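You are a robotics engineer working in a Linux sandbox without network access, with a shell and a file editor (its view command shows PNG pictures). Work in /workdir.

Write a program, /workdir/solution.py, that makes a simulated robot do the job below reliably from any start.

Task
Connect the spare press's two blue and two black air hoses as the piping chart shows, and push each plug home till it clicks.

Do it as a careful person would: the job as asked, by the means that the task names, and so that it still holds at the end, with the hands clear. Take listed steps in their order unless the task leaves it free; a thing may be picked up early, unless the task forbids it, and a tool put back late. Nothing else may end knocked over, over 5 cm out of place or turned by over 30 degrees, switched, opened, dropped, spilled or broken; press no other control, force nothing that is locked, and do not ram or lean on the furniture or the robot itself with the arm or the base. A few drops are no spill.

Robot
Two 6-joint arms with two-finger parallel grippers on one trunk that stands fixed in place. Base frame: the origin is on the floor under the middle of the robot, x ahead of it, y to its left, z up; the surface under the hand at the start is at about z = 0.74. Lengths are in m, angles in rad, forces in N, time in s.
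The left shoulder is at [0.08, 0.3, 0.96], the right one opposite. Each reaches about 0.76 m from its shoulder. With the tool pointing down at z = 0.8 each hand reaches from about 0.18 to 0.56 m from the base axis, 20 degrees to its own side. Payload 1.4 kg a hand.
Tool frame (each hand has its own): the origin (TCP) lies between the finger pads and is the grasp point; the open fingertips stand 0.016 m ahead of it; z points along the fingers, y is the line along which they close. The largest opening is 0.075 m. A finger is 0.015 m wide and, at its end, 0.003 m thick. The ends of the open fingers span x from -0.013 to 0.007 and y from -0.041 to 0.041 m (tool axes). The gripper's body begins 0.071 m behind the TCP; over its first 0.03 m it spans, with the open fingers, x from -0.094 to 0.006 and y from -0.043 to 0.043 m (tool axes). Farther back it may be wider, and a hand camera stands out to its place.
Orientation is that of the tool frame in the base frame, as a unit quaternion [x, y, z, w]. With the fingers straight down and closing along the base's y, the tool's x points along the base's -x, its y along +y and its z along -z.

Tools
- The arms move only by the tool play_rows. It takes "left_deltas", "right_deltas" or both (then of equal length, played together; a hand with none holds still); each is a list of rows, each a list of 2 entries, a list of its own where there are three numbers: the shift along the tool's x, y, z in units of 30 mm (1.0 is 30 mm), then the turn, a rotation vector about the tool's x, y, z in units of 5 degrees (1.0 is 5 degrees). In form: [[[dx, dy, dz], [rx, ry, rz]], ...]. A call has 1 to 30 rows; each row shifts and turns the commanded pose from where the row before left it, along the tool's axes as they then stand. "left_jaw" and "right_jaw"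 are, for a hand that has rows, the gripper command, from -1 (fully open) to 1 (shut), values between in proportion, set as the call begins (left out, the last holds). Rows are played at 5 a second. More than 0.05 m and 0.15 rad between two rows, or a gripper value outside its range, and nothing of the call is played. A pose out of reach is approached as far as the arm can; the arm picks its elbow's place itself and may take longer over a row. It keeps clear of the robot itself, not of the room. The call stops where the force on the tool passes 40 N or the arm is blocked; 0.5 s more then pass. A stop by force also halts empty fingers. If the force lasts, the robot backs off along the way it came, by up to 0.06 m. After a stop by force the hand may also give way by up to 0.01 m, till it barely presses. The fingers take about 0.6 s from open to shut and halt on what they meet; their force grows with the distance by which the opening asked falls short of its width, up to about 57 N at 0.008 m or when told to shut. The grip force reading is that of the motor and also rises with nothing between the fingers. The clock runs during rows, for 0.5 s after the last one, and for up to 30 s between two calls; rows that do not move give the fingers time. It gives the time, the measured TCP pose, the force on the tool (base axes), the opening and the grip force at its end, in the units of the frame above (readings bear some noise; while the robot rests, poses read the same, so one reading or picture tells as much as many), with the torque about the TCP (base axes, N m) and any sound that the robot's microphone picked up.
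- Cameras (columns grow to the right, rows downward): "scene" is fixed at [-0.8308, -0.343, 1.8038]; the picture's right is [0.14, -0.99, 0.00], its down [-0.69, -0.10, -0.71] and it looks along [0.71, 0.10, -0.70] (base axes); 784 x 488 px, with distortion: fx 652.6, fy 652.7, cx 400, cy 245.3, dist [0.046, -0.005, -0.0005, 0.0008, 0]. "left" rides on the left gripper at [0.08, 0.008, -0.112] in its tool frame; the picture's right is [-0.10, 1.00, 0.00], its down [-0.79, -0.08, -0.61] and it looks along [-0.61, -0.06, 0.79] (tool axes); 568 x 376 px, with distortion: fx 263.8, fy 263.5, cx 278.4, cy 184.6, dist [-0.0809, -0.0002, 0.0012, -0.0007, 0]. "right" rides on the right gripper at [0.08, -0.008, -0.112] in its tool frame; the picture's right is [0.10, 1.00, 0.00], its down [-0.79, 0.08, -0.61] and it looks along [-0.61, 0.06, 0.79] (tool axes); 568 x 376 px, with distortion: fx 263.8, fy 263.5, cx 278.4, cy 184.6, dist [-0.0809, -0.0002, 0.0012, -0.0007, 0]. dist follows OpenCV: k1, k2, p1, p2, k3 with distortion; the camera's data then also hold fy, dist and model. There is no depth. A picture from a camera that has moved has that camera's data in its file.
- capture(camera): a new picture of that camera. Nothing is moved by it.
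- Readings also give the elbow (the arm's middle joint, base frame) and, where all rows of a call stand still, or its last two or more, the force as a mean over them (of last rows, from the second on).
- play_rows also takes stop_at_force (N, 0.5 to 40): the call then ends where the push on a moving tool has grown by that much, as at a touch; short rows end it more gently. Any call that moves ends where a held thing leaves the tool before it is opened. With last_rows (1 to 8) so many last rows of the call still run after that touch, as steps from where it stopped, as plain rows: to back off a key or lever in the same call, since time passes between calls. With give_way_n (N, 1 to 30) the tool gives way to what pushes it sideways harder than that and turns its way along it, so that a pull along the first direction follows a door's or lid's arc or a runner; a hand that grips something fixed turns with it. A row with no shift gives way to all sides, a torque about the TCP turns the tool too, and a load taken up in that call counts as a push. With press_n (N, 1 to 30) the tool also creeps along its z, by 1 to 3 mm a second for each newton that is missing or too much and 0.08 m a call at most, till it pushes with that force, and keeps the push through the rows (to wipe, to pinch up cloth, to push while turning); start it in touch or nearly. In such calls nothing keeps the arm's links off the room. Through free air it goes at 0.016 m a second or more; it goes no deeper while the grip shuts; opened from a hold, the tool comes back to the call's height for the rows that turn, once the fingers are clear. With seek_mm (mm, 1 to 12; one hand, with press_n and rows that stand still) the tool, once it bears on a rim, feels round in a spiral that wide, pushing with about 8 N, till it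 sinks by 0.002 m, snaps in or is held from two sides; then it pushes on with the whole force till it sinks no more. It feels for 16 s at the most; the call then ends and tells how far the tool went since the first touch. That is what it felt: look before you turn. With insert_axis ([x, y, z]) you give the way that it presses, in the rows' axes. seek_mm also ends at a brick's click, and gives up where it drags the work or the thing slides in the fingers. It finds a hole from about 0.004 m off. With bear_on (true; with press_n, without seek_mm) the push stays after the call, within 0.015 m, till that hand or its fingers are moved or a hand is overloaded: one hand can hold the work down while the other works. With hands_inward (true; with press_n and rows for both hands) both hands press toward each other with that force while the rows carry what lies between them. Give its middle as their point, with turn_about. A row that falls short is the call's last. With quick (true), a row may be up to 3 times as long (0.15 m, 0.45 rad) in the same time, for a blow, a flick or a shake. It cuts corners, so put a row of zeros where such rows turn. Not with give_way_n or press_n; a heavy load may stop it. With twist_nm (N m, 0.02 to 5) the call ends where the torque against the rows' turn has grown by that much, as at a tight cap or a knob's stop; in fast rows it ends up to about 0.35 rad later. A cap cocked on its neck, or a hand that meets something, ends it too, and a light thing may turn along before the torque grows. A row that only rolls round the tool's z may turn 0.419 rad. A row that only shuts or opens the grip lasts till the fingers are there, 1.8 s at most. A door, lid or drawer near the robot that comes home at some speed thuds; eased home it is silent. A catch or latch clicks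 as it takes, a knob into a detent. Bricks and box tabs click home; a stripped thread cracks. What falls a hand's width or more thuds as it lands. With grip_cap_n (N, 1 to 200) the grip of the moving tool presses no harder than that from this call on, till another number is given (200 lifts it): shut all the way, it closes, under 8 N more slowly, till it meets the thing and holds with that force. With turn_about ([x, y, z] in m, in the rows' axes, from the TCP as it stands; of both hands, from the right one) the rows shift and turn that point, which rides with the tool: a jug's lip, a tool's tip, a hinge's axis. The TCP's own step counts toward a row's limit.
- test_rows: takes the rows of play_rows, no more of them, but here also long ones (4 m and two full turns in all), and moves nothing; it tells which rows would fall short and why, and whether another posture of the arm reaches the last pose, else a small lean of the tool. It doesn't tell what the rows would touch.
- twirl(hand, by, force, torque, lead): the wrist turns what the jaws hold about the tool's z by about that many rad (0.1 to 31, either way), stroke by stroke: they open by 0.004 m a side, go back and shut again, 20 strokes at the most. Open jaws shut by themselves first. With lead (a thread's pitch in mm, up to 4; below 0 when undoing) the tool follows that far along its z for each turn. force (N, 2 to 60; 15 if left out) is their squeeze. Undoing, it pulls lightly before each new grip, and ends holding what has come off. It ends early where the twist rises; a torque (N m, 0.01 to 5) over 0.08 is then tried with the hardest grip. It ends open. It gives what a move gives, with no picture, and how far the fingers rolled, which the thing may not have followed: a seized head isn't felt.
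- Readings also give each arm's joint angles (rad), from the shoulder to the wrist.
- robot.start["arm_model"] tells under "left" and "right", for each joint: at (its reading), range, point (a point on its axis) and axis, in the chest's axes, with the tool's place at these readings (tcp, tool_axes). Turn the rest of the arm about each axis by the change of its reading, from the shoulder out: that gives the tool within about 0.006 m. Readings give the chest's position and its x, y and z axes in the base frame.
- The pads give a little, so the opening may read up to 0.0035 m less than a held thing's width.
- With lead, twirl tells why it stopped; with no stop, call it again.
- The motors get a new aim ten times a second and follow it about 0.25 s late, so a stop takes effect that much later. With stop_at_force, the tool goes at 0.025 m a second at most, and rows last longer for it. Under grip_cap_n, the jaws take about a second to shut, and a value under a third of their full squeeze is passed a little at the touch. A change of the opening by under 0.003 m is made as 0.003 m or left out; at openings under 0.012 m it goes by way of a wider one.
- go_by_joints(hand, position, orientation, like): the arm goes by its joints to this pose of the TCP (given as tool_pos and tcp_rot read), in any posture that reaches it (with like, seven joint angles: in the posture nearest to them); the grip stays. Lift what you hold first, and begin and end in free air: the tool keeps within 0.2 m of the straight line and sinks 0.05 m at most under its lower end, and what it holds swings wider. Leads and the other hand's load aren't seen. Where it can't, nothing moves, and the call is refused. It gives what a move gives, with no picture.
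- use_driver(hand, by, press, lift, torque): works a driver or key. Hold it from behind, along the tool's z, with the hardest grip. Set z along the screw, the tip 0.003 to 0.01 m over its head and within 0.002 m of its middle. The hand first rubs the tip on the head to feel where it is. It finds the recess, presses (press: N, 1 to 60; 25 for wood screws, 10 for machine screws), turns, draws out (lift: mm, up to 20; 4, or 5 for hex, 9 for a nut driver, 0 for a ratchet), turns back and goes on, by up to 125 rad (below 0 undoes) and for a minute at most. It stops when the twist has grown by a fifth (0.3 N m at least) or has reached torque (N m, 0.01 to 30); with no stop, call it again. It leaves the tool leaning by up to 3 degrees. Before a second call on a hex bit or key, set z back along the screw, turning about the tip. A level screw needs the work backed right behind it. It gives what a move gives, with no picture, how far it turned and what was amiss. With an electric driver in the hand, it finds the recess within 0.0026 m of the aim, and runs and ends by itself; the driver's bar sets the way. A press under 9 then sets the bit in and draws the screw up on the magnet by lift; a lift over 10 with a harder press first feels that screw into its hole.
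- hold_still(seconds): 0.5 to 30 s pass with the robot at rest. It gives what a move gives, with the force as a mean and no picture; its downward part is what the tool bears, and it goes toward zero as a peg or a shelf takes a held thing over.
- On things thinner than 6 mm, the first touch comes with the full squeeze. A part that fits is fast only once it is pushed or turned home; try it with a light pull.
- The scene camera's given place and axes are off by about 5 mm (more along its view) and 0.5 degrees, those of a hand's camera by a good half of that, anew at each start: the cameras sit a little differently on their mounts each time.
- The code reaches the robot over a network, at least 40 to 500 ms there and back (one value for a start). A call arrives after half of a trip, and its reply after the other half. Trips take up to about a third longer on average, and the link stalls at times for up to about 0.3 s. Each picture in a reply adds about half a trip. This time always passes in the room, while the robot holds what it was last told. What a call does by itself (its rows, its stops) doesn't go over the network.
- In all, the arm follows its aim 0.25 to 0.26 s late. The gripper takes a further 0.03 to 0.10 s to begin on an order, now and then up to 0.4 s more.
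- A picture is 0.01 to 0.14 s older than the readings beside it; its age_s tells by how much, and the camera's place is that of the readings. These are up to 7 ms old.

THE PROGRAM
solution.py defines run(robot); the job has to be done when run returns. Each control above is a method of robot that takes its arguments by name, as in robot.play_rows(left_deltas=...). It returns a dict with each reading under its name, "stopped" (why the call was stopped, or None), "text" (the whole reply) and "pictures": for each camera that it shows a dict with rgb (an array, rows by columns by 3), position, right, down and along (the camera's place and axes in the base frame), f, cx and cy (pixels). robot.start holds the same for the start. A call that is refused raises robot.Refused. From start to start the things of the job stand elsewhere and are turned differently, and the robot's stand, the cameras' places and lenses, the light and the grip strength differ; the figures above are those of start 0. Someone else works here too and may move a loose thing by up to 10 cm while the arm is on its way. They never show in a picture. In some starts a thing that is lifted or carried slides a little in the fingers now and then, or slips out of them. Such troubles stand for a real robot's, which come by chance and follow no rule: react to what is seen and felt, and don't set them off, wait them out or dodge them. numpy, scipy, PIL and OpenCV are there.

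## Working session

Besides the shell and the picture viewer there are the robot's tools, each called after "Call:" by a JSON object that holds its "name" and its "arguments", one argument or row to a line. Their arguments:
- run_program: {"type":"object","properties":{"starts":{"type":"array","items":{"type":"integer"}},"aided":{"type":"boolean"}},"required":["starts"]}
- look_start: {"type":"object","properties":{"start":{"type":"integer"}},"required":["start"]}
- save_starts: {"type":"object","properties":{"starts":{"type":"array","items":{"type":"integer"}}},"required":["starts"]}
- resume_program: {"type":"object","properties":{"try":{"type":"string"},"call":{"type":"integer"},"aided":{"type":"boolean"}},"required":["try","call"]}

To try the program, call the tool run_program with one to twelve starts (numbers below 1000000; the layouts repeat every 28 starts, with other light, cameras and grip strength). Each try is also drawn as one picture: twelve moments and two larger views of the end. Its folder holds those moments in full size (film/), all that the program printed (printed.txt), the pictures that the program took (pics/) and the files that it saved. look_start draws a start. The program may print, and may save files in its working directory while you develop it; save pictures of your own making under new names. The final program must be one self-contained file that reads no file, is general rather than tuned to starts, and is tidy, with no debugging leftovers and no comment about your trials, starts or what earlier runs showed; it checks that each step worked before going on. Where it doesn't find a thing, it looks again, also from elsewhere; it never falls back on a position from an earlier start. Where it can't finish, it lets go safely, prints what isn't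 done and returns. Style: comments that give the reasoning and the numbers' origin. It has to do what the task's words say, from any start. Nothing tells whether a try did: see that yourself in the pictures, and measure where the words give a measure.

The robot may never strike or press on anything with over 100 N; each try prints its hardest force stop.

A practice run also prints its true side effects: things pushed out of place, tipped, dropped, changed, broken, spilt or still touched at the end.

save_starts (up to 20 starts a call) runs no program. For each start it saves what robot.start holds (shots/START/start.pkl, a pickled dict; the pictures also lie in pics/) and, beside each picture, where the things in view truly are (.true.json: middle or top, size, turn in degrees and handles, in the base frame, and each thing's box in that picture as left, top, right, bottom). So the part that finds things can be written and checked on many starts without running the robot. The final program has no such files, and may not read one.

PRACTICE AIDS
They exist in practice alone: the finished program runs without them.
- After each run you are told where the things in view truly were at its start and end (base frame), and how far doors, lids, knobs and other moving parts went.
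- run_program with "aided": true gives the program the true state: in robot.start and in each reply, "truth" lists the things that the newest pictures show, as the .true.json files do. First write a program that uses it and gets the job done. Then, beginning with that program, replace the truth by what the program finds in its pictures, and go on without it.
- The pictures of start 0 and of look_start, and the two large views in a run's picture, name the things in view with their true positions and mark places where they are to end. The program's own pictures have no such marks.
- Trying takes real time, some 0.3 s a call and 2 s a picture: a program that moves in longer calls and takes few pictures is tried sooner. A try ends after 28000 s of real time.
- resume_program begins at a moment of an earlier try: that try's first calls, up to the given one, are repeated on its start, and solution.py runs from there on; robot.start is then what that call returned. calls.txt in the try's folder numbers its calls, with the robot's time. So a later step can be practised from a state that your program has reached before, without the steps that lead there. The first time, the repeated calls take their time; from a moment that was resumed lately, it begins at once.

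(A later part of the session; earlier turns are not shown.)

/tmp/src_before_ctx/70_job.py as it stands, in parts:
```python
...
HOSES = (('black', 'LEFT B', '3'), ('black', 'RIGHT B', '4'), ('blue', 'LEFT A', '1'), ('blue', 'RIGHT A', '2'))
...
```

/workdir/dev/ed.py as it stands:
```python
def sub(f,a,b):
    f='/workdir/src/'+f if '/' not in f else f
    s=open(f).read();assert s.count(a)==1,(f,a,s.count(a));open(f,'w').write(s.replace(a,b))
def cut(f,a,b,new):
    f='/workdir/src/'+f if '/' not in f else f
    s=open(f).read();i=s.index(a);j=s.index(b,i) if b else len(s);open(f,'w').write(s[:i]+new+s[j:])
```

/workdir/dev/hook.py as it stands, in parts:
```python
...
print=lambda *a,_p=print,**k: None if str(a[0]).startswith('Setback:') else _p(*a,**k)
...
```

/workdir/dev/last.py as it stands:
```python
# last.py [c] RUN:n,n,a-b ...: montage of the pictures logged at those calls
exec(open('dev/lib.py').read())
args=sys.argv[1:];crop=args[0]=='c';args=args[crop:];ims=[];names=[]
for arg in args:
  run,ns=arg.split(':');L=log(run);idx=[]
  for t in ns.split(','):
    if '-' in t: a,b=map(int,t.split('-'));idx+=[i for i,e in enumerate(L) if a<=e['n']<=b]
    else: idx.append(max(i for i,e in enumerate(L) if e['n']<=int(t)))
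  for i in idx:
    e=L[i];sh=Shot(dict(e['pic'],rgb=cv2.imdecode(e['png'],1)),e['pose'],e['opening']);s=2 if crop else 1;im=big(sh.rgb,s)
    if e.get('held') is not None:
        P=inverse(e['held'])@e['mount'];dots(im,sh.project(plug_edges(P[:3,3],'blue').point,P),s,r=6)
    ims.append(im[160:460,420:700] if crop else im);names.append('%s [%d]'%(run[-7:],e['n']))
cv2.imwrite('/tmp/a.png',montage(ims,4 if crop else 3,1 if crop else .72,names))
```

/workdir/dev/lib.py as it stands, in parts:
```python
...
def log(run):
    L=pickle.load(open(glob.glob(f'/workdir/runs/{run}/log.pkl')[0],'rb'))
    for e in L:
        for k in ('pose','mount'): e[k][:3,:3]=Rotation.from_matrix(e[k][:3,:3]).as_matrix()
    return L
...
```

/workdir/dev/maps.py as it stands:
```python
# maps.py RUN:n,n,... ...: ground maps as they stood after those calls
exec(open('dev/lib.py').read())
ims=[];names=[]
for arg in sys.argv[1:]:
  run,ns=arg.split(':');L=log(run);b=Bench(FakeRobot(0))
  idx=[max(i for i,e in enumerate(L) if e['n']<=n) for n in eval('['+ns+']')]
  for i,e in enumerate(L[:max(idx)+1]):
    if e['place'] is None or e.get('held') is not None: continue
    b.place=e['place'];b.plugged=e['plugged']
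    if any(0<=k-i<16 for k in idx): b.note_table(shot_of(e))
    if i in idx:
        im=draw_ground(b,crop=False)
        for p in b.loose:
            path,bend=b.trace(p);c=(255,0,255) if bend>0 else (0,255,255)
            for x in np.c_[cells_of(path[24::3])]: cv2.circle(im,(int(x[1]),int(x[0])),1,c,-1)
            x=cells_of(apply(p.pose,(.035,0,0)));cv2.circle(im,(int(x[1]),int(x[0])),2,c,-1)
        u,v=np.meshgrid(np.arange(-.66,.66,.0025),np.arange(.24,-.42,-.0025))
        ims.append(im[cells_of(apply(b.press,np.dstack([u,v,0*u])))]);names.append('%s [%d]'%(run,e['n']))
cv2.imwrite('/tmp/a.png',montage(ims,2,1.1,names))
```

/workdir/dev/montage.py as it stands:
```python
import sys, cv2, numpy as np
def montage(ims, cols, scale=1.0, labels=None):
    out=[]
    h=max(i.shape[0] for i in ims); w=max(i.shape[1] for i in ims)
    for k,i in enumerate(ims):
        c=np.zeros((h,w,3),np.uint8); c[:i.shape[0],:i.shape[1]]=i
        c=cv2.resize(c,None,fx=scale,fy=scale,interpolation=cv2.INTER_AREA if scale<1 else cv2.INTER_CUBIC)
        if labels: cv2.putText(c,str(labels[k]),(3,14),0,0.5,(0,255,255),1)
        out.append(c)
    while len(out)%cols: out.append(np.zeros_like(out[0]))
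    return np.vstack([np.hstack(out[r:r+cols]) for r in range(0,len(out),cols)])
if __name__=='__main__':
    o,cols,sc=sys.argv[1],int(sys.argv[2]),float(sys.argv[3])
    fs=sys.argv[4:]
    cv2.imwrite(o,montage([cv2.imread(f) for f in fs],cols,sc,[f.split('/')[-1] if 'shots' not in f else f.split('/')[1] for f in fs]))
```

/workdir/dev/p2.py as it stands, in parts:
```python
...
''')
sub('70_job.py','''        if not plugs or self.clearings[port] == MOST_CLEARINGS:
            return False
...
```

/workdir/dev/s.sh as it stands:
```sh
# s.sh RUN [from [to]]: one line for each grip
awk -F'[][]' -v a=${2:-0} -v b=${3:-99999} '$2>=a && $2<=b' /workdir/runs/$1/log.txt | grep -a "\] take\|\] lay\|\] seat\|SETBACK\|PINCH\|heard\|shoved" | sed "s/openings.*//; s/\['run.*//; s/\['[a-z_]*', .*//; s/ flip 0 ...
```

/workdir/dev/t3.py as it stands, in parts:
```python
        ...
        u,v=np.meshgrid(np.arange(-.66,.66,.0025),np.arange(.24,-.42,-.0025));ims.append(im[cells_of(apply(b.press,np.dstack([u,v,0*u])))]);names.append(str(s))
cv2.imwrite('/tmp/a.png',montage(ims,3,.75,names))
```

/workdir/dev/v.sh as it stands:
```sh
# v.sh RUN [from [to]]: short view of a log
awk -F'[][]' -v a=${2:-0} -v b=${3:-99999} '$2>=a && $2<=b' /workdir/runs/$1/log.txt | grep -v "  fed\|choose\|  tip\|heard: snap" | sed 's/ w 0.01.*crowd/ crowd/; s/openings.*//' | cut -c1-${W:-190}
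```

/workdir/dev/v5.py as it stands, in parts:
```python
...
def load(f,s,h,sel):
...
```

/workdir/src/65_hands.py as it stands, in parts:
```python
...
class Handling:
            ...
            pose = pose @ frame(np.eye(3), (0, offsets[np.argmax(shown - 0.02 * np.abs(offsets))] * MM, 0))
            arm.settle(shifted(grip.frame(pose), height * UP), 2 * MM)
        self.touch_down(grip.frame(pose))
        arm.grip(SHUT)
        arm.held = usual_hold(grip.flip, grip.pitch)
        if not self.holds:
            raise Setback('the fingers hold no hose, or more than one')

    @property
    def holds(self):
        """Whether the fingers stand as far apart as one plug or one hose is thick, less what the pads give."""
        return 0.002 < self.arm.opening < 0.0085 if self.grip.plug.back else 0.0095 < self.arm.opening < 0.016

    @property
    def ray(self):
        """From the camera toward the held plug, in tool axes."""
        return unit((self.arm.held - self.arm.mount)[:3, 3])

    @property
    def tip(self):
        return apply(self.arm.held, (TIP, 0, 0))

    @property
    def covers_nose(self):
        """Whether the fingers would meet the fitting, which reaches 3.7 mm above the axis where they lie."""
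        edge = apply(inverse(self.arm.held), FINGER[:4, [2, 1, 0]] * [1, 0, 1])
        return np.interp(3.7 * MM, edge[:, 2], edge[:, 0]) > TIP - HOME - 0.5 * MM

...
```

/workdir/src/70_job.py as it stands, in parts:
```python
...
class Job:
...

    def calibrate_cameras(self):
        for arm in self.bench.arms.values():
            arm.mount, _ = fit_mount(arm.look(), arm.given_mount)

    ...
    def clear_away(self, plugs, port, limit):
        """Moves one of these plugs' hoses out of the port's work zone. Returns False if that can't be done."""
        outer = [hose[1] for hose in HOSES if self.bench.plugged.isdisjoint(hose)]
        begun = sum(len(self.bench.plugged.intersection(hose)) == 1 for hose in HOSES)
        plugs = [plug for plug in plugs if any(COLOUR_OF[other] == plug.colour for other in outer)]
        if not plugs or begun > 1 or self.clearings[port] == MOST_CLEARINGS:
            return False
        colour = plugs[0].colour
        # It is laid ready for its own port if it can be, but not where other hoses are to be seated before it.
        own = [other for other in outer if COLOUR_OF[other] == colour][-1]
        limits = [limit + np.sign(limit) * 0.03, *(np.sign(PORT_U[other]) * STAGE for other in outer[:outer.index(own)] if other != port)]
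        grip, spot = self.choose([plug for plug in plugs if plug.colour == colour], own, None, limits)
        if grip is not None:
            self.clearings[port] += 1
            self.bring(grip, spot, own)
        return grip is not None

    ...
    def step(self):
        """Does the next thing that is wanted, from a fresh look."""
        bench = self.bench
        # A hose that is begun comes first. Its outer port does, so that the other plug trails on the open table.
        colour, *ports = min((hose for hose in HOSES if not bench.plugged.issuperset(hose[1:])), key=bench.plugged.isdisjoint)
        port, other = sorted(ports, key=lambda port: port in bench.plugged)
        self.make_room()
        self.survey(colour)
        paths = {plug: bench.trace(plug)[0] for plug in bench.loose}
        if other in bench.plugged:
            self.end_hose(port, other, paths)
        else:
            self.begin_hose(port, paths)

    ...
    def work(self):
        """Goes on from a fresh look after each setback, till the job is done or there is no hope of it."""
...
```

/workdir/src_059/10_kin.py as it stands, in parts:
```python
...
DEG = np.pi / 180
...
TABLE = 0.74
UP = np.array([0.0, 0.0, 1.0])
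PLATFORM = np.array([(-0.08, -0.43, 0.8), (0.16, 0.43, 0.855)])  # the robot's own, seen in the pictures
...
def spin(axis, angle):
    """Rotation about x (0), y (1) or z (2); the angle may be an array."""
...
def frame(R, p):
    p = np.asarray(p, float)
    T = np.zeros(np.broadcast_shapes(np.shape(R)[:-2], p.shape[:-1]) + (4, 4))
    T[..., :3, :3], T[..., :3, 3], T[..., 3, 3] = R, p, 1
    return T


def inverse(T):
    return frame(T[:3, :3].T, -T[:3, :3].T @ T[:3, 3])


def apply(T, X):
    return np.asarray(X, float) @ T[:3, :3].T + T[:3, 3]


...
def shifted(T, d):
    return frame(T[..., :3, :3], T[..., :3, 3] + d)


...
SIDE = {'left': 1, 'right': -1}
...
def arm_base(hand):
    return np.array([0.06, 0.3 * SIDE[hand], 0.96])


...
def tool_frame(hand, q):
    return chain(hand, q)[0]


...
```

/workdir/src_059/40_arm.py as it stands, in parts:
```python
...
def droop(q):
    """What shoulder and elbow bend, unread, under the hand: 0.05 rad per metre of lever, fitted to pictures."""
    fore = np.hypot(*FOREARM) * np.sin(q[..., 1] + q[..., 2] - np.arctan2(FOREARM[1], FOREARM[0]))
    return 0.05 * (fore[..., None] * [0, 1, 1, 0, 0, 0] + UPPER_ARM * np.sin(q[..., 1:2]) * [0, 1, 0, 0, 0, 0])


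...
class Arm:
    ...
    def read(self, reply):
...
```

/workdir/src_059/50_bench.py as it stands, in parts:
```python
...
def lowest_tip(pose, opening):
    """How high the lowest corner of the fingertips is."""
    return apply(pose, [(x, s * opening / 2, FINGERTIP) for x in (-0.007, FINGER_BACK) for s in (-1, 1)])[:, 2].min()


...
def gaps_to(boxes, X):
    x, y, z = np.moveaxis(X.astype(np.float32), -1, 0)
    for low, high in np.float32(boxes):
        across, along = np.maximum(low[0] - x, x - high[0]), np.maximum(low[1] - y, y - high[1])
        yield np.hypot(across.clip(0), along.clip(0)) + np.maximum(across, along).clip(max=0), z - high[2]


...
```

```bash
cd /workdir; python3 - <<'E'
exec(open('dev/lib.py').read())
for e in log('060_start74'):
    if 35<=e['n']<=70:
        P=frame(spin(2,e['place'][2]),(*e['place'][:2],TABLE))
        print(e['n'],(apply(inverse(P),e['tool'][:3,3])*1e3+[0,0,740]).round(),*['%s%s^%d'%(t['name'][:3],(apply(inverse(P),t['centre'])*1e3+[0,0,740]).astype(int),t['top_z']*1e3) for t in e['truth'] or [] if 'air hose' in t['name'] and t['top_z']>.76])
print([t for t in e['truth'] if 'air hose' in t['name']][0])
E
```

```text
35 [ 97. -74. 794.] blu[  96 -140  768]^786 bla[ -58 -165  778]^786
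38 [-11. -95. 847.] blu[  82 -141  784]^841 bla[ -60 -161  778]^786
40 [-17. -96. 818.] blu[  83 -143  780]^810 bla[ -61 -160  778]^786
42 [ -16. -100.  793.] blu[  83 -146  776]^799 bla[ -62 -159  775]^786
46 [ -18. -100.  793.] blu[  77 -162  773]^793 bla[ -62 -159  774]^786
50 [-16. -92. 793.] blu[  77 -161  773]^793 bla[ -62 -159  773]^786
54 [-15. -86. 793.] blu[  75 -159  773]^793 bla[ -63 -159  772]^785
56 [-15. -81. 793.] blu[  75 -157  773]^793 bla[ -63 -159  773]^785
57 [-15. -82. 793.] blu[  75 -157  773]^793 bla[ -63 -159  773]^785
59 [-15. -80. 794.] blu[  74 -157  774]^793 bla[ -63 -159  774]^785
66 [ 97. -63. 969.] blu[  73 -157  774]^793 bla[ -63 -160  772]^785
68 [ 155. -102.  959.] blu[  73 -157  774]^793 bla[ -63 -160  772]^785
70 [-169. -166.  961.] blu[  73 -156  774]^793 bla[ -63 -160  772]^785
{'name': 'blue air hose', 'centre': [0.383, -0.14, 0.744], 'corners': [[0.324, -0.086, 0.743], [0.305, -0.118, 0.744], [0.451, -0.213, 0.746], [0.473, -0.167, 0.747]], 'top_z': 0.747}
```

```bash
cd /workdir; cat > /tmp/e.py <<'E'
exec(open('/workdir/dev/ed.py').read())
sub('70_job.py','''    def calibrate_cameras(self):
''','''    @property
    def hoses(self):
        """The hoses in the order of work.

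        The first two cross close to their plugs, which lifts the later one by its thickness. Under
        the platform there is no room for that, so the one that runs there has to be the lower.
        """
        left, right = next(gaps_to([PLATFORM], apply(self.bench.chart, [(-0.05, -0.16, 0), (0.05, -0.16, 0)])))[0]
        return (HOSES[1], HOSES[0], *HOSES[2:]) if right < min(left, 0.03) else HOSES

    def calibrate_cameras(self):
''')
sub('70_job.py','for hose in HOSES if self.bench.plugged.isdisjoint','for hose in self.hoses if self.bench.plugged.isdisjoint')
sub('70_job.py','min((hose for hose in HOSES if not','min((hose for hose in self.hoses if not')
E
python3 /tmp/e.py; python3 - <<'E'
exec(open('dev/lib.py').read())
import glob,json
for s in range(28):
    T=[t for f in glob.glob(f'shots/{s}/**/*.true.json',recursive=True) for t in (lambda d:d if isinstance(d,list) else d.get('things',d))(json.load(open(f))) if t['name']=='spare press']
    if not T: print(s,'none');continue
    t=T[0];P=frame(spin(2,t['yaw']*DEG),[*t['centre'][:2],.74])
    if (P[:2,1]@P[:2,3])<0: P=P@frame(spin(2,np.pi),[0,0,0])
    C=apply(inverse(P),[(0.16,-.43,.8),(0.16,.43,.8)]);c=C[np.abs(C[:,0]).argmin()]
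    print(s,(c[:2]*1e3).round(),(next(gaps_to([PLATFORM],apply(P,[(-0.05,-0.16,0),(0.05,-0.16,0)])))[0]*1e3).round(),end=' | ')
E
```

```text
0 [ 129. -118.] [62.  8.] | 1 [-79. -92.] [-18.  62.] | 2 [ 410. -379.] [195. 200.] | 3 [117. -95.] [58. -7.] | 4 [-335. -396.] [195. 181.] | 5 [ 139. -101.] [70.  8.] | 6 [-359. -375.] [181. 171.] | 7 [ 358. -421.] [163. 185.] | 8 [-379. -397.] [214. 207.] | 9 [-24. -81.] [-26. -19.] | 10 [ 401. -361.] [178. 183.] | 11 [-20. -91.] [-17. -15.] | 12 [ 123. -106.] [82. 12.] | 13 [-44. -77.] [-50.  -1.] | 14 [ 67. -94.] [ 22. -41.] | 15 [-420. -384.] [218. 216.] | 16 [ 91. -77.] [ 54. -22.] | 17 [ -34. -111.] [-17.  11.] | 18 [ 82. -87.] [ 46. -27.] | 19 [ 421. -397.] [195. 204.] | 20 [ 60. -94.] [  5. -44.] | 21 [-14. -90.] [ -9. -23.] | 22 [  83. -100.] [ 40. -25.] | 23 [-427. -345.] [198. 202.] | 24 [ 386. -427.] [179. 198.] | 25 [ 87. -85.] [ 33. -33.] | 26 [ -48. -104.] [-37.  39.] | 27 [134. -88.] [104.  24.] | 
```

```bash
cd /workdir; cat > dev/ends.py <<'E'
# ends.py RUN...: crop of the last film picture
import sys,cv2,numpy as np
ims=[]
for r in sys.argv[1:]:
    im=cv2.imread(f'runs/{r}/film.png');c=im[600:1000,0:640]
    import glob
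    f=sorted(glob.glob(f'runs/{r}/film/*'))[-1];im=cv2.imread(f)
    b=im.astype(int);m=(b[...,0]-b[...,2]>70)&(b[...,0]-b[...,1]>20);m[:60]=0
    ys,xs=np.nonzero(m);x,y=int(np.median(xs)),int(np.median(ys));x,y=np.clip(x,80,560),np.clip(y,60,340)
    c=cv2.resize(im[y-60:y+60,x-80:x+80],None,fx=2.5,fy=2.5,interpolation=cv2.INTER_CUBIC);cv2.putText(c,r,(4,16),0,.5,(0,255,255));ims.append(c)
while len(ims)%3: ims.append(ims[0]*0)
cv2.imwrite('/tmp/a.png',np.vstack([np.hstack(ims[i:i+3]) for i in range(0,len(ims),3)]))
E
python3 dev/ends.py 058_start58 058_start62 059_start63 057_start15 057_start19 057_start23 059_start56 059_start59 059_start11
```

```text
(no output)
```

View /tmp/a.png

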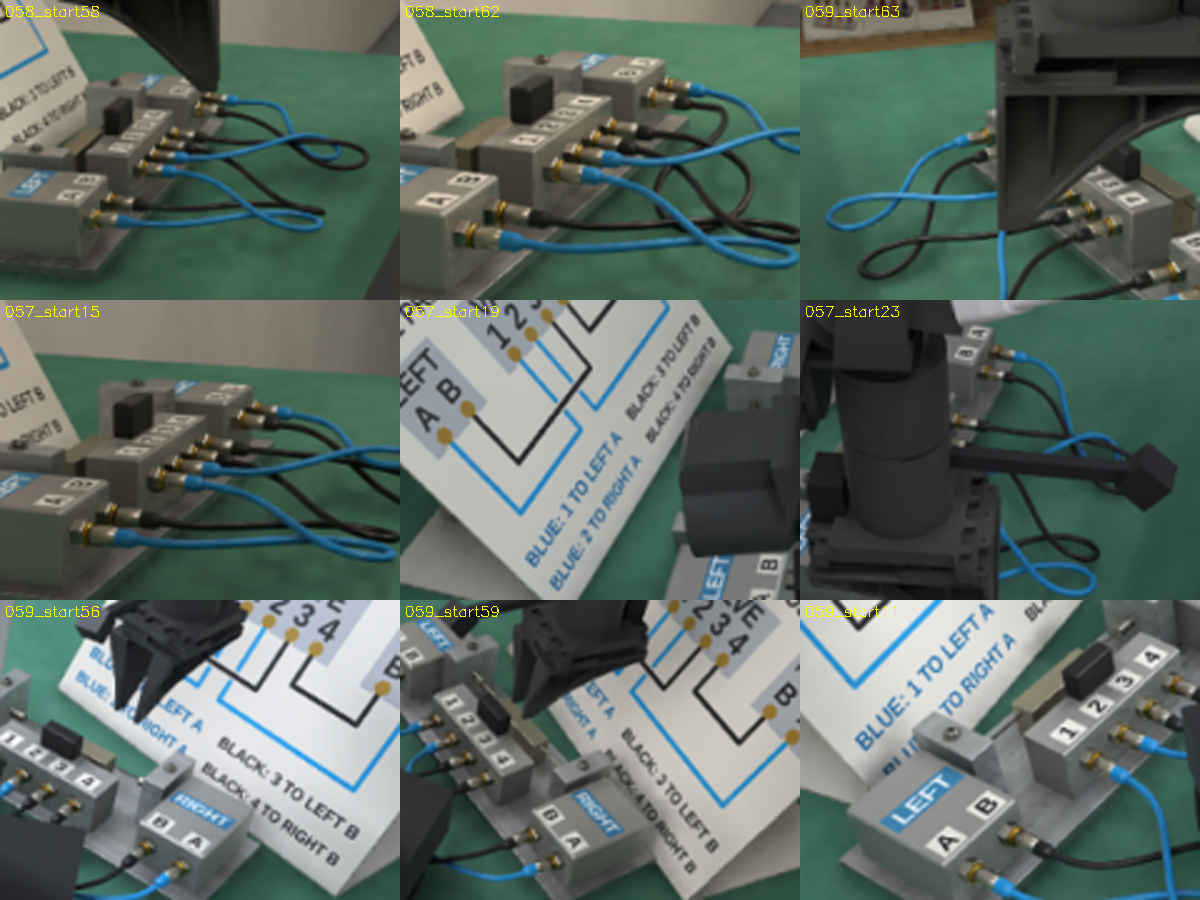

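```bash
cd /workdir; sh dev/s.sh 054_start25 | uniq -f1; python3 dev/maps.py 059_start74:341,400 059_start59:419,501 054_start25:300,1000 >/dev/null; cp /tmp/a.png /tmp/b.png; python3 dev/last.py 059_start74:341,345,356,400,404,419
```

```text
[67] shoved RIGHT A 0.03 F 19.3686
[91] shoved LEFT A 0.03 F 17.986
[99] take blue (273,-45,127) right flip 1 p12 c0.21 | PINCH 0.17 | lay (-320,-250,0) 
[148] take blue (-341,-94,-5) right p12 c0.90 | thud | !! does not show in the fingers  | lay (-240,-119,-14) low
[205] take blue (-377,-249,25) left p12 c0.38 | PINCH 0.17 | lay (-440,-290,0) 
[246] take blue (-478,-151,13) right p24 c0.15 | seat LEFT A | snap
[321] take blue (-107,-98,-43) right p12 c0.04 | seat 1 | snap
[388] take blue (350,-185,-161) right p12 c0.10 | PINCH 0.17 | lay (439,-209,0) 
[429] take blue (473,-38,-18) right p12 c0.75 | seat RIGHT A | snap
[505] take blue (368,-127,-54) right p12 c0.34 | seat 2 | snap
[567] take black (-309,-184,-25) right p12 c0.17 | PINCH 0.17 | lay (399,-210,0) 
[621] take black (380,-196,1) right p12 c0.15 | PINCH 0.17 | lay (319,-210,0) 
[660] take black (307,-211,-18) right p12 c0.01 | PINCH 0.17 | lay (439,-209,0) 
[699] take black (413,-36,-5) right p6 c0.45 | seat RIGHT B | snap
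[768] take black (281,-113,-52) right p0 c0.29 | seat 4 | snap
[835] take black (-384,-9,-3) right p24 c0.50 | seat LEFT B | snap
[956] take black (-274,-132,44) right p12 c0.00 | seat 3 | snap
```

View /tmp/b.png

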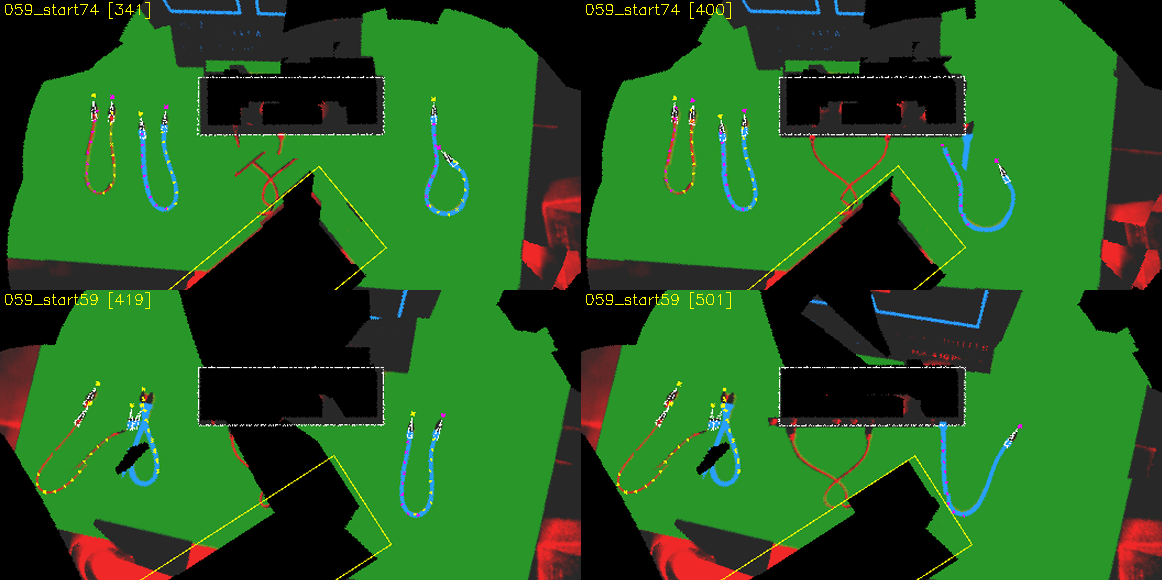

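```bash
cd /workdir; python3 - <<'E'
exec(open('dev/lib.py').read())
for run,n in (('060_start74',70),('060_start74',35),('060_start74',38),('060_start74',42),('059_start74',468),('058_start58',9999),('059_start59',558),('059_start59',9999),('058_start56',9999),('054_start25',9999)):
    for e in [e for e in log(run) if e['n']<=n][::-1]:
        P=frame(spin(2,e['place'][2]),(*e['place'][:2],0));out=[]
        for t in e['truth'] or []:
            if 'blue air hose' in t['name'] and t['top_z']>.76 and (apply(inverse(P),t['centre'])[0]>0)!=('25' in run):
                out.append('%s^%d'%((apply(inverse(P),t['centre'])*1e3).astype(int),t['top_z']*1e3)+str((apply(inverse(P),t['corners'])*1e3).astype(int).tolist()))
        if out: print(run,e['n'],*out);break
E
```

```text
060_start74 70 [  73 -156  774]^793[[46, -214, 762], [150, -153, 770], [176, -89, 785], [-17, -87, 786]]
060_start74 35 [  96 -140  768]^786[[38, -180, 770], [172, -130, 774], [182, -90, 784], [29, -150, 747]]
060_start74 38 [  82 -141  784]^841[[47, -179, 762], [167, -128, 775], [180, -88, 784], [-7, -104, 841]]
060_start74 42 [  83 -146  776]^799[[56, -188, 764], [164, -134, 772], [178, -89, 784], [-15, -106, 785]]
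059_start74 467 [ 101 -148  814]^861[[-6, -114, 788], [177, -175, 800], [178, -89, 784], [-15, -87, 786]]
058_start58 873 [  86 -154  781]^789[[80, -212, 763], [100, -215, 770], [178, -87, 786], [-14, -86, 786]]
059_start59 558 [  93 -139  791]^797[[-4, -114, 786], [122, -188, 792], [179, -87, 786], [-14, -88, 786]]
059_start59 974 [  87 -148  777]^786[[0, -119, 785], [113, -201, 770], [176, -87, 785], [-14, -87, 786]]
058_start56 1135 [  96 -138  789]^796[[-6, -113, 786], [135, -182, 792], [178, -86, 786], [-15, -86, 786]]
054_start25 1017 [ -95 -163  773]^793[[-83, -226, 774], [-59, -227, 749], [-50, -88, 786], [-175, -87, 785]]
```

```bash
cd /workdir; cat > /tmp/e.py <<'E'
exec(open('/workdir/dev/ed.py').read())
cut('70_job.py','    @property\n    def hoses','    def calibrate_cameras','')
sub('70_job.py','for hose in self.hoses if self.bench.plugged.isdisjoint','for hose in HOSES if self.bench.plugged.isdisjoint')
sub('70_job.py','min((hose for hose in self.hoses if not','min((hose for hose in HOSES if not')
E
python3 /tmp/e.py; diff src/70_job.py src_059/70_job.py; sh dev/s.sh 059_start57 | uniq -f1; sh dev/s.sh 059_start63 | uniq -f1;  W=170 sh dev/v.sh 059_start57 895 1200 | grep -v "scan\|choose" | head -70
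```

```text
143c143
<                 handling.seat(port, anchor)
---
>                 handling.seat(port)

[63] shoved LEFT A 0.03 F 21.0085
[87] shoved RIGHT A 0.0233 F 19.8098
[114] shoved LEFT A 0.0144 F 21.7508
[124] take black (-363,-191,-32) left flip 1 p12 c0.28 | PINCH 0.164 | lay (-520,-115,-180) 
[159] take black (-474,-104,-168) left flip 1 p12 c0.11 | PINCH 0.164 | lay (-401,-188,-14) 
[197] take black (-274,-56,-16) left p12 c0.03 | seat LEFT B | snap
[264] take black (-260,-81,33) left p12 c0.38 | seat 3 | snap
[344] take blue (371,-209,-167) left p12 c0.18 | PINCH 0.164 | lay (-480,-163,0) 
[396] take blue (310,-49,143) left flip 1 p12 c0.20 | PINCH 0.17 | !! the hose is not where it was 
[421] take blue (347,-62,-151) left p12 c0.45 | PINCH 0.17 | lay (320,-287,-29) 
[467] take blue (452,-161,-53) left p18 c0.47 | !! the fingers hold no plug, or more than one 
[525] take blue (336,-317,-99) left p12 c0.16 | PINCH 0.17 | lay (268,-228,-45) 
[569] take blue (278,-45,-22) left p12 c0.01 | seat RIGHT A | snap
[651] take blue (322,-114,-40) left p12 c0.00 | seat 2 | snap
[715] take black (-386,-190,14) left p12 c0.04 | PINCH 0.17 | lay (237,-233,-15) 
[769] take black (331,-97,-35) left p12 c0.00 | seat RIGHT B | snap
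[834] take black (298,-144,-67) left p12 c0.45 | seat 4 | snap
[898] take blue (-427,-3,3) left p12 c0.37 | seat LEFT A | !! sits badly in the fingers  | lay (-360,-40,0) low
[990] take blue (-352,-53,10) left p12 c0.35 | seat LEFT A | !! sits badly in the fingers  | lay (-360,-39,0) low
[1078] take blue (-371,-52,8) left p12 c0.18 | seat LEFT A | !! sits badly in the fingers  | lay (-360,-39,0) low
[1140] take blue (-369,-46,4) left p6 c0.02 | seat LEFT A | snap
[1208] take blue (-319,-125,43) left p6 c0.01 | seat 1 | snap

[42] take black (-370,-174,0) left p-10 c0.00 | PINCH 0.148 | lay (-556,-12,-14) 
[81] take black (-497,149,-12) left p18 c0.46 | seat LEFT B | snap
[171] take black (-245,-117,43) left p12 c0.00 | seat 3 | snap
[250] take blue (329,-257,175) right flip 1 p12 c0.23 | lay (-160,-200,-119) 
[300] take blue (285,-147,-146) right flip 1 p12 c0.42 | PINCH 0.17 | lay (451,-188,45) 
[346] take blue (458,-188,32) right p12 c0.19 | PINCH 0.17 | lay (314,-174,-14) 
[386] take blue (316,-188,-30) right p12 c0.10 | PINCH 0.17 | lay (479,-250,0) 
[424] take blue (483,-250,-11) right p12 c0.24 | PINCH 0.17 | lay (359,-209,0) 
[466] take blue (369,-207,2) right p12 c0.42 | PINCH 0.17 | lay (479,-249,0) 
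[506] take blue (444,-94,4) right p12 c1.09 | seat RIGHT A | snap
[604] take blue (309,-120,-42) right p12 c0.01 | seat 2 | snap
[678] take black (-440,-31,0) left p12 c0.06 | PINCH 0.17 | lay (25,-234,-105) 
[723] take black (196,-229,-100) right p6 c0.00 | lay (360,-80,0) 
[767] take black (382,-261,-19) right p6 c0.09 | PINCH 0.17 | lay (474,-294,-14) 
[801] take black (417,-130,2) right p12 c0.01 | seat RIGHT B | snap
[870] take black (298,-145,-61) right p12 c0.04 | seat 4 | snap
[950] take blue (-303,-86,-92) left p12 c0.33 | PINCH 0.17 | lay (-479,-87,-29) 
[989] take blue (-322,-21,-49) left p12 c0.19 | seat LEFT A | !! the press is not where it was  | !! does not go into port LEFT A  | lay (-320,0,-60) low
[1079] take blue (-326,0,-49) left p12 c0.17 | seat LEFT A | snap
[1134] take blue (-313,-133,43) left p12 c0.00 | seat 1 | snap
[898] take blue (-427,-3,3) left flip 0 pitch 12 roll 0 crowd 0.37
[911]   touch True [-0.7  1.2 15.4]
[922]   touch True [ 0.9  0.5 15.6]
[933]   touch True [ 0.4 -1.8 15.1]
[944]   touch True [-0.3  2.1 15.5]
[948]  held [ 9.2 -0.3  8.3] tilt 3.3 true (4, 0.783) crowd 0.00 gt 0
[948] seat LEFT A
[955] SETBACK the plug sits badly in the fingers ['step', 'begin_hose', 'bring', 'seat', 'line_up'] 
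[956] lay (-360,-40,0) (False,)
[963]   touch True [-0.6  3.1 11.9]
[990] take blue (-352,-53,10) left flip 0 pitch 12 roll 0 crowd 0.35
[1006]   touch True [-1.7  5.  11.9]
[1016]   touch True [-0.3  2.7 11.9]
[1024]   touch True [ 0.1  1.3 11.5]
[1032]   touch True [-1.2  2.2 11.7]
[1036]  held [ 5.5 -0.1  9.1] tilt 2.4 true (4, 0.786) crowd 0.00 gt 0
[1036] seat LEFT A
[1043] SETBACK the plug sits badly in the fingers ['step', 'begin_hose', 'bring', 'seat', 'line_up'] 
[1044] lay (-360,-39,0) (False,)
[1052]   touch True [-2.7  5.9  9.5]
[1078] take blue (-371,-52,8) left flip 0 pitch 12 roll 0 crowd 0.18
[1094]   touch True [ 0.4 -0.9 10.5]
[1098]  held [-1.  -0.2 10.4] tilt 5.3 true (6, 0.789) crowd 0.00 gt 0
[1098] seat LEFT A
[1105] SETBACK the plug sits badly in the fingers ['step', 'begin_hose', 'bring', 'seat', 'line_up'] 
[1106] lay (-360,-39,0) (False,)
[1114]   touch True [-0.7  3.3  8.3]
[1140] take blue (-369,-46,4) left flip 0 pitch 6 roll 0 crowd 0.02
[1155]   touch True [-2.   0.2  9.1]
[1167]   touch True [ 0.3 -1.6  3.9]
[1171]  held [-9.3 -0.2 10.7] tilt 2.5 true (5, 0.786) crowd 0.00 gt 0
[1171] seat LEFT A
[1195]   pushes 4:4.4/0^-0.0 11:9.9/-0^-0.1 15:5.8/-1^-0.4 16:9.5/-1^0.1
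```

```bash
cd /workdir; python3 - <<'E'
import glob,re
for f in sorted(glob.glob('runs/05[4-9]*/log.txt')):
    cur=None;out=[]
    for l in open(f):
        m=re.search(r'take (\w+) (\S+) (\w+) flip (\d) pitch (\S+) roll (\S+) crowd (\S+)',l)
        if m: cur=m;t=[];continue
        if 'PINCH' in l: cur=None
        m=re.search(r'touch (\w+) \[(.*)\]',l)
        if m and cur: t.append(round(float(m[2].split()[2])))
        m=re.search(r'held \[(.*)\].*crowd (\S+)',l)
        if m and cur:
            if t and max(np.abs(t) if 0 else map(abs,t))>=6: out.append('%s%s c%s %s x%s'%(cur[3][0],cur[2],m[2],t,m[1].split()[0]))
            cur=None
    if out: print(f[5:16],*out,sep='\n    ')
E
sh dev/v.sh 059_start11 774 830 | grep -v scan| head -20
```

```text
054_start25
    r(-384,-9,-3) c0.00 [-10] x-10.3
057_start23
    r(331,-126,-48) c1.06 [6] x-5.
057_start26
    l(357,-61,-51) c0.00 [-7] x-6.5
057_start27
    r(385,-46,4) c0.00 [7, 4] x-7.2
058_start57
    l(250,-51,56) c0.00 [-9, -4] x-13.
    l(-347,-44,-4) c0.06 [9, 4] x-7.
    l(344,-46,-35) c0.85 [-10] x-11.
058_start59
    r(-348,19,-20) c0.00 [-12] x-6.3
058_start61
    r(-332,52,-6) c0.00 [-6] x-7.1
058_start65
    l(338,34,-29) c0.10 [-6] x-10.8
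    l(-324,-148,-16) c0.00 [9, 4] x-8.2
    l(392,-49,-66) c0.00 [-8] x-10.7
058_start69
    l(466,-82,-24) c0.00 [-7] x-4.5
    l(-351,-28,-2) c0.00 [6] x-6.2
    l(324,-86,-152) c0.00 [-7] x-14.6
058_start74
    r(265,-124,-144) c1.09 [6] x-3.8
    r(-386,42,-6) c0.85 [-7] x-5.3
059_start11
    l(-321,-48,5) c0.55 [6, 6, 6] x-3.2
    l(-326,-131,9) c0.00 [7, 4] x-8.3
059_start56
    r(-330,13,28) c0.00 [-6] x-10.6
059_start57
    l(278,-45,-22) c0.00 [-6] x-11.
    l(-427,-3,3) c0.00 [15, 16, 15, 16] x9.2
    l(-352,-53,10) c0.00 [12, 12, 12, 12] x5.5
    l(-371,-52,8) c0.00 [10] x-1.
    l(-369,-46,4) c0.00 [9, 4] x-9.3
059_start74
    r(266,-124,-144) c0.87 [7] x3.5
    r(-293,-44,0) c0.00 [-6] x-9.9
[774] take blue (-321,-48,5) left flip 0 pitch 12 roll 0 crowd 0.88
[788]   touch True [1.8 2.3 5.7]
[800]   touch True [0.4 1.3 5.7]
[810]   touch True [ 0.3 -1.5  5.8]
[814]  held [-3.2  0.1  9.8] tilt 3.4 true (4, 0.785) crowd 0.55 gt 0
[814] seat LEFT A
[821] SETBACK the plug sits badly in the fingers ['step', 'begin_hose', 'bring', 'seat', 'line_up'] 
[822] lay (-320,-120,0) (False,)
```

```bash
cd /workdir; cat > dev/touches.py <<'E'
exec(open('dev/lib.py').read())
import glob,pickle
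rows=[]
for f in sorted(glob.glob('runs/05[4-9]*/log.pkl')):
    run=f.split('/')[1];L=log(run)
    for e,nx in zip(L,L[1:]):
        if e['held'] is None and nx['held'] is not None and lowest_tip(e['tool'],e['opening'])<TABLE+.02:
            q=e['q'];T=tool_frame(e['hand'],q+droop(q));p=T[:3,3]-arm_base(e['hand'])
            T0=[t for t in e['truth'] or [] if 'plug' in t['name']]
            if not T0: continue
            t=min(T0,key=lambda t:np.linalg.norm(t['centre']-T[:3,3]))
            if t['centre'][2]>.7485: continue
            rows.append((run,e['hand'],np.arctan2(p[1],p[0])*SIDE[e['hand']]/DEG,np.hypot(*p[:2]),(lowest_tip(T,e['opening'])-TABLE)*1e3,q))
pickle.dump(rows,open('/tmp/touches.pkl','wb'))
for run in sorted({r[0] for r in rows}):
    for h in SIDE:
        R=sorted([r for r in rows if r[:2]==(run,h)],key=lambda r:r[2])
        if len(R)>3: print(run,h[0],*['%d,%.2f:%.0f'%r[2:5] for r in R])
E
python3 dev/touches.py
```

```text
054_start10 l -11,0.28:-5 -9,0.30:-6 -8,0.30:-6 -4,0.35:-7
054_start10 r -44,0.39:-7 3,0.34:-7 10,0.41:-11 14,0.39:-9
054_start25 r -38,0.53:-9 -27,0.42:-8 -23,0.36:-5 -19,0.50:-10 96,0.29:-1 100,0.45:-1 103,0.49:-0 106,0.36:3
054_start26 l -30,0.55:-10 104,0.23:-3 105,0.26:-0 108,0.42:-2 110,0.28:-0
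054_start44 r -26,0.36:-7 -26,0.37:-7 -12,0.45:-12 -8,0.47:-13 89,0.33:0 97,0.32:2 97,0.37:-0 98,0.30:1 101,0.30:2
057_start15 l -3,0.31:-8 0,0.33:-9 5,0.42:-13 11,0.43:-13
057_start15 r -3,0.32:-7 1,0.34:-7 14,0.25:-5 22,0.42:-11
057_start19 l -7,0.29:-7 -4,0.41:-12 2,0.30:-7 5,0.31:-8
057_start23 l -1,0.28:-7 2,0.31:-8 6,0.37:-9 15,0.34:-8
057_start23 r -2,0.34:-8 0,0.42:-11 3,0.33:-3 26,0.39:-9
057_start26 l -14,0.39:-9 -13,0.26:-3 -7,0.47:-9 -6,0.34:-5 102,0.39:-2 103,0.28:-0 105,0.26:1 109,0.31:-1
057_start27 r -17,0.39:-8 -17,0.42:-10 -12,0.48:-14 91,0.27:-0 94,0.35:-2 97,0.37:-2 97,0.29:1
058_start56 r -38,0.38:-10 -34,0.33:-7 -30,0.46:-13 -29,0.45:-11 -29,0.38:-8 85,0.36:-4 88,0.33:-3 90,0.31:-2 93,0.41:-4
058_start57 l -32,0.42:-6 -13,0.34:-0 -11,0.49:-13 -8,0.46:-11 -4,0.40:-9 97,0.37:8 102,0.38:10 103,0.25:6 109,0.30:9
058_start58 l -9,0.30:-8 -6,0.30:-9 -1,0.31:-8 5,0.30:-8
058_start58 r 0,0.34:-9 7,0.41:-11 9,0.32:-7 16,0.35:-10
058_start59 r -27,0.33:-7 -27,0.34:-8 -26,0.34:-8 -17,0.50:-18 80,0.34:-3 85,0.33:-1 90,0.30:-0 101,0.47:-2
058_start61 r -46,0.43:-9 -42,0.41:-4 -30,0.34:-7 -29,0.48:-12 -18,0.51:-14 88,0.36:-5 92,0.30:-4 98,0.30:-4 109,0.44:-6
058_start62 l 5,0.38:-8 6,0.32:-6 13,0.43:-9 15,0.32:-5
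058_start62 r -4,0.27:-7 1,0.41:-11 20,0.33:-8 34,0.44:-12
058_start65 l -28,0.34:-8 -18,0.44:-11 -7,0.45:-13 89,0.46:-3 105,0.34:-0 108,0.31:0 112,0.36:2
058_start69 l -33,0.36:-9 -30,0.47:-11 -26,0.53:-11 -15,0.39:-8 99,0.41:-1 100,0.37:0 106,0.29:-1 106,0.32:-1
058_start74 r -22,0.32:-8 -13,0.51:-18 85,0.36:-4 92,0.23:-0 93,0.27:-1 93,0.28:-1 93,0.28:-1 94,0.37:-2 96,0.30:-1 97,0.29:-1 97,0.42:-4 99,0.28:-0 102,0.22:4
059_start11 l -25,0.28:-5 -22,0.32:-7 -21,0.32:-7 -20,0.33:-8 -18,0.38:-8 91,0.34:2 92,0.41:1 102,0.32:2 104,0.39:4 111,0.38:3
059_start56 r -36,0.35:-7 -35,0.34:-7 -28,0.38:-9 -23,0.48:-13 87,0.38:-4 91,0.31:-2 99,0.32:-1 105,0.35:-1
059_start57 l -17,0.38:-6 -15,0.41:-8 -14,0.43:-9 -5,0.42:-9 96,0.33:9 98,0.29:7 103,0.48:8 104,0.40:9 105,0.40:9 105,0.40:10 111,0.32:9
059_start59 r -29,0.34:-7 -27,0.32:-7 -17,0.40:-12 -13,0.45:-13 81,0.30:-2 85,0.27:-1 87,0.43:-4 87,0.32:-1
059_start63 l -18,0.26:-4 -4,0.21:-4 4,0.33:-7 6,0.35:-8 28,0.51:-14
059_start63 r -19,0.26:-0 0,0.34:-4 1,0.36:-5 14,0.25:-1 19,0.44:-11 19,0.40:-5
059_start74 r -24,0.30:-7 -20,0.34:-9 -19,0.41:-13 -12,0.40:-13 88,0.39:-4 96,0.35:-3 96,0.31:-1 102,0.22:5 104,0.30:-1
```

```bash
cd /workdir; python3 - <<'E'
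exec(open('dev/lib.py').read())
import pickle
from scipy.optimize import least_squares
rows=pickle.load(open('/tmp/touches.pkl','rb'))
keys=sorted({(r[0][4:],r[1]) for r in rows});A=np.array([[(r[0][4:],r[1])==k for k in keys] for r in rows],float)
b=np.array([r[2] for r in rows])*DEG;R=np.array([r[3] for r in rows]);z=np.array([r[4] for r in rows]);q=np.array([r[5] for r in rows])
for name,F in dict(r=[R],rx=[R,R*np.cos(b)],rxy=[R,R*np.cos(b),R*np.sin(b)],rb=[R,b],rrb=[R,R*b],q=[R,R*np.cos(b),q[:,3],np.abs(q[:,4]),np.cos(q[:,5])],c=[R,np.cos(b)]).items():
    M=np.c_[np.array(F).T,A];s=least_squares(lambda p:M@p-z,np.zeros(M.shape[1]),loss='soft_l1');res=M@s.x-z
    print(name,s.x[:len(F)].round(1),'rms %.2f mad %.2f'%(res.std(),np.median(np.abs(res))),'offsets %.1f %.1f'%(s.x[len(F):].mean(),s.x[len(F):].std()))
print(q[:3].round(2),b[:3])
E
sed -n 1,60p src/10_kin.py
```

```text
r [-46.8] rms 3.59 mad 1.70 offsets 10.5 3.2
rx [-19.6 -20. ] rms 1.70 mad 0.63 offsets 5.7 1.8
rxy [-15.  -24.6  -3.5] rms 1.65 mad 0.65 offsets 5.3 1.8
rb [-35.    3.2] rms 2.20 mad 0.86 offsets 5.0 2.3
rrb [-39.2   9.1] rms 2.10 mad 0.71 offsets 6.6 2.4
q [ -8.2 -20.3  -5.4  -0.3  -1.2] rms 1.63 mad 0.65 offsets 5.0 1.6
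c [-31.1  -7.1] rms 1.87 mad 0.69 offsets 9.6 1.8
[[-0.25  0.7   1.81  0.44  0.12  0.56]
 [ 0.78  0.69  1.82  0.43  0.13  0.56]
 [-0.14  0.46  2.24  0.23 -0.    0.04]] [ 0.2549 -0.7785 -0.1442]
import cv2
import numpy as np
from scipy import ndimage
from scipy.sparse import csr_matrix
from scipy.sparse.csgraph import dijkstra
from scipy.spatial.transform import Rotation

DEG = np.pi / 180
MM = 1e-3
TABLE = 0.74
UP = np.array([0.0, 0.0, 1.0])
PLATFORM = np.array([(-0.08, -0.43, 0.8), (0.16, 0.43, 0.855)])  # the robot's own, seen in the pictures


# ---------------------------------------------------------------- frames

def unit(v):
    v = np.asarray(v, float)
    return v / np.maximum(np.linalg.norm(v, axis=-1, keepdims=True), 1e-12)


def wrap(angle):
    return (angle + np.pi) % (2 * np.pi) - np.pi


def spin(axis, angle):
    """Rotation about x (0), y (1) or z (2); the angle may be an array."""
    c, s = np.cos(angle), np.sin(angle)
    i, j = (axis + 1) % 3, (axis + 2) % 3
    R = np.zeros(np.shape(angle) + (3, 3))
    R[..., axis, axis] = 1
    R[..., i, i], R[..., i, j], R[..., j, i], R[..., j, j] = c, -s, s, c
    return R


def frame(R, p):
    p = np.asarray(p, float)
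    T = np.zeros(np.broadcast_shapes(np.shape(R)[:-2], p.shape[:-1]) + (4, 4))
    T[..., :3, :3], T[..., :3, 3], T[..., 3, 3] = R, p, 1
    return T


def inverse(T):
    return frame(T[:3, :3].T, -T[:3, :3].T @ T[:3, 3])


def apply(T, X):
    return np.asarray(X, float) @ T[:3, :3].T + T[:3, 3]


def twist(x):
    """The frame for six numbers: a rotation vector and a shift."""
    R = Rotation.from_rotvec(np.array(x[..., :3]).reshape(-1, 3)).as_matrix()
    return frame(R.reshape(x.shape[:-1] + (3, 3)), x[..., 3:])


def untwist(T):
    return np.r_[Rotation.from_matrix(T[:3, :3]).as_rotvec(), T[:3, 3]]
```

```bash
cd /workdir; cat > /tmp/t.py <<'E'
exec(open('/workdir/dev/lib.py').read())
import pickle,glob
from scipy.optimize import least_squares
rows=pickle.load(open('/tmp/touches.pkl','rb'))
for run in ['059_start57','058_start57','059_start11','059_start56','059_start59','059_start74','058_start65','058_start69','058_start61']:
    L=log(run);h='left' if sum(e['hand']=='left' for e in L)>len(L)/2 else 'right'
    E=[e for e in L if e['hand']==h and e['view'] is not None and e['held'] is None]
    q=np.array([e['q'] for e in E]);V=np.array([e['view'] for e in E]);M=E[-1]['mount']
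    qt=np.array([r[5] for r in rows if r[:2]==(run,h)]);out=[]
    for mode in ('none','rot','shear','both'):
        def T(q,p):
            X=shifted(tool_frame(h,q+droop(q)+p[:6]),p[6]*UP)
            if mode in('rot','both'):
                c=frame(np.eye(3),arm_base(h));X=c@frame(spin(1,-p[7]),np.zeros(3))@inverse(c)@X
            if mode in('shear','both'): X=X.copy();X[:,2,3]+=p[8]*(X[:,0,3]-.06)
            return X
        def res(p):
            C=T(q,p)@M;a=(C[:,2,3]-TABLE-V[:,2,3])/.0015;b=(C[:,2,:3]-V[:,2,:3]).ravel()/.006
            t=np.array([lowest_tip(x,.025)-TABLE for x in T(qt,p)])/.001
            return np.r_[a,b,t,p[:6]/.05,p[7:]/.1]
        s=least_squares(res,np.zeros(9),loss='soft_l1');out.append('%s %.0f %s'%(mode,s.cost,(s.x[7:]*1e3).round()))
    print(run,len(E),*out)
E
python3 /tmp/t.py
```

```text
059_start57 98 none 590 [0. 0.] rot 174 [27.  0.] shear 449 [ 0. 24.] both 169 [29. -4.]
058_start57 141 none 655 [0. 0.] rot 198 [24.  0.] shear 525 [ 0. 18.] both 190 [26. -5.]
059_start11 79 none 232 [0. 0.] rot 70 [17.  0.] shear 177 [ 0. 16.] both 70 [17. -1.]
059_start56 53 none 74 [0. 0.] rot 42 [9. 0.] shear 44 [ 0. 13.] both 37 [5. 6.]
059_start59 77 none 189 [0. 0.] rot 60 [14.  0.] shear 131 [ 0. 15.] both 59 [13.  2.]
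059_start74 61 none 277 [0. 0.] rot 152 [18.  0.] shear 228 [ 0. 16.] both 152 [19. -2.]
058_start65 58 none 164 [0. 0.] rot 34 [17.  0.] shear 127 [ 0. 13.] both 33 [19. -3.]
058_start69 93 none 134 [0. 0.] rot 49 [10.  0.] shear 105 [0. 9.] both 48 [11. -1.]
058_start61 60 none 86 [0. 0.] rot 37 [10.  0.] shear 74 [0. 8.] both 37 [11. -2.]
```

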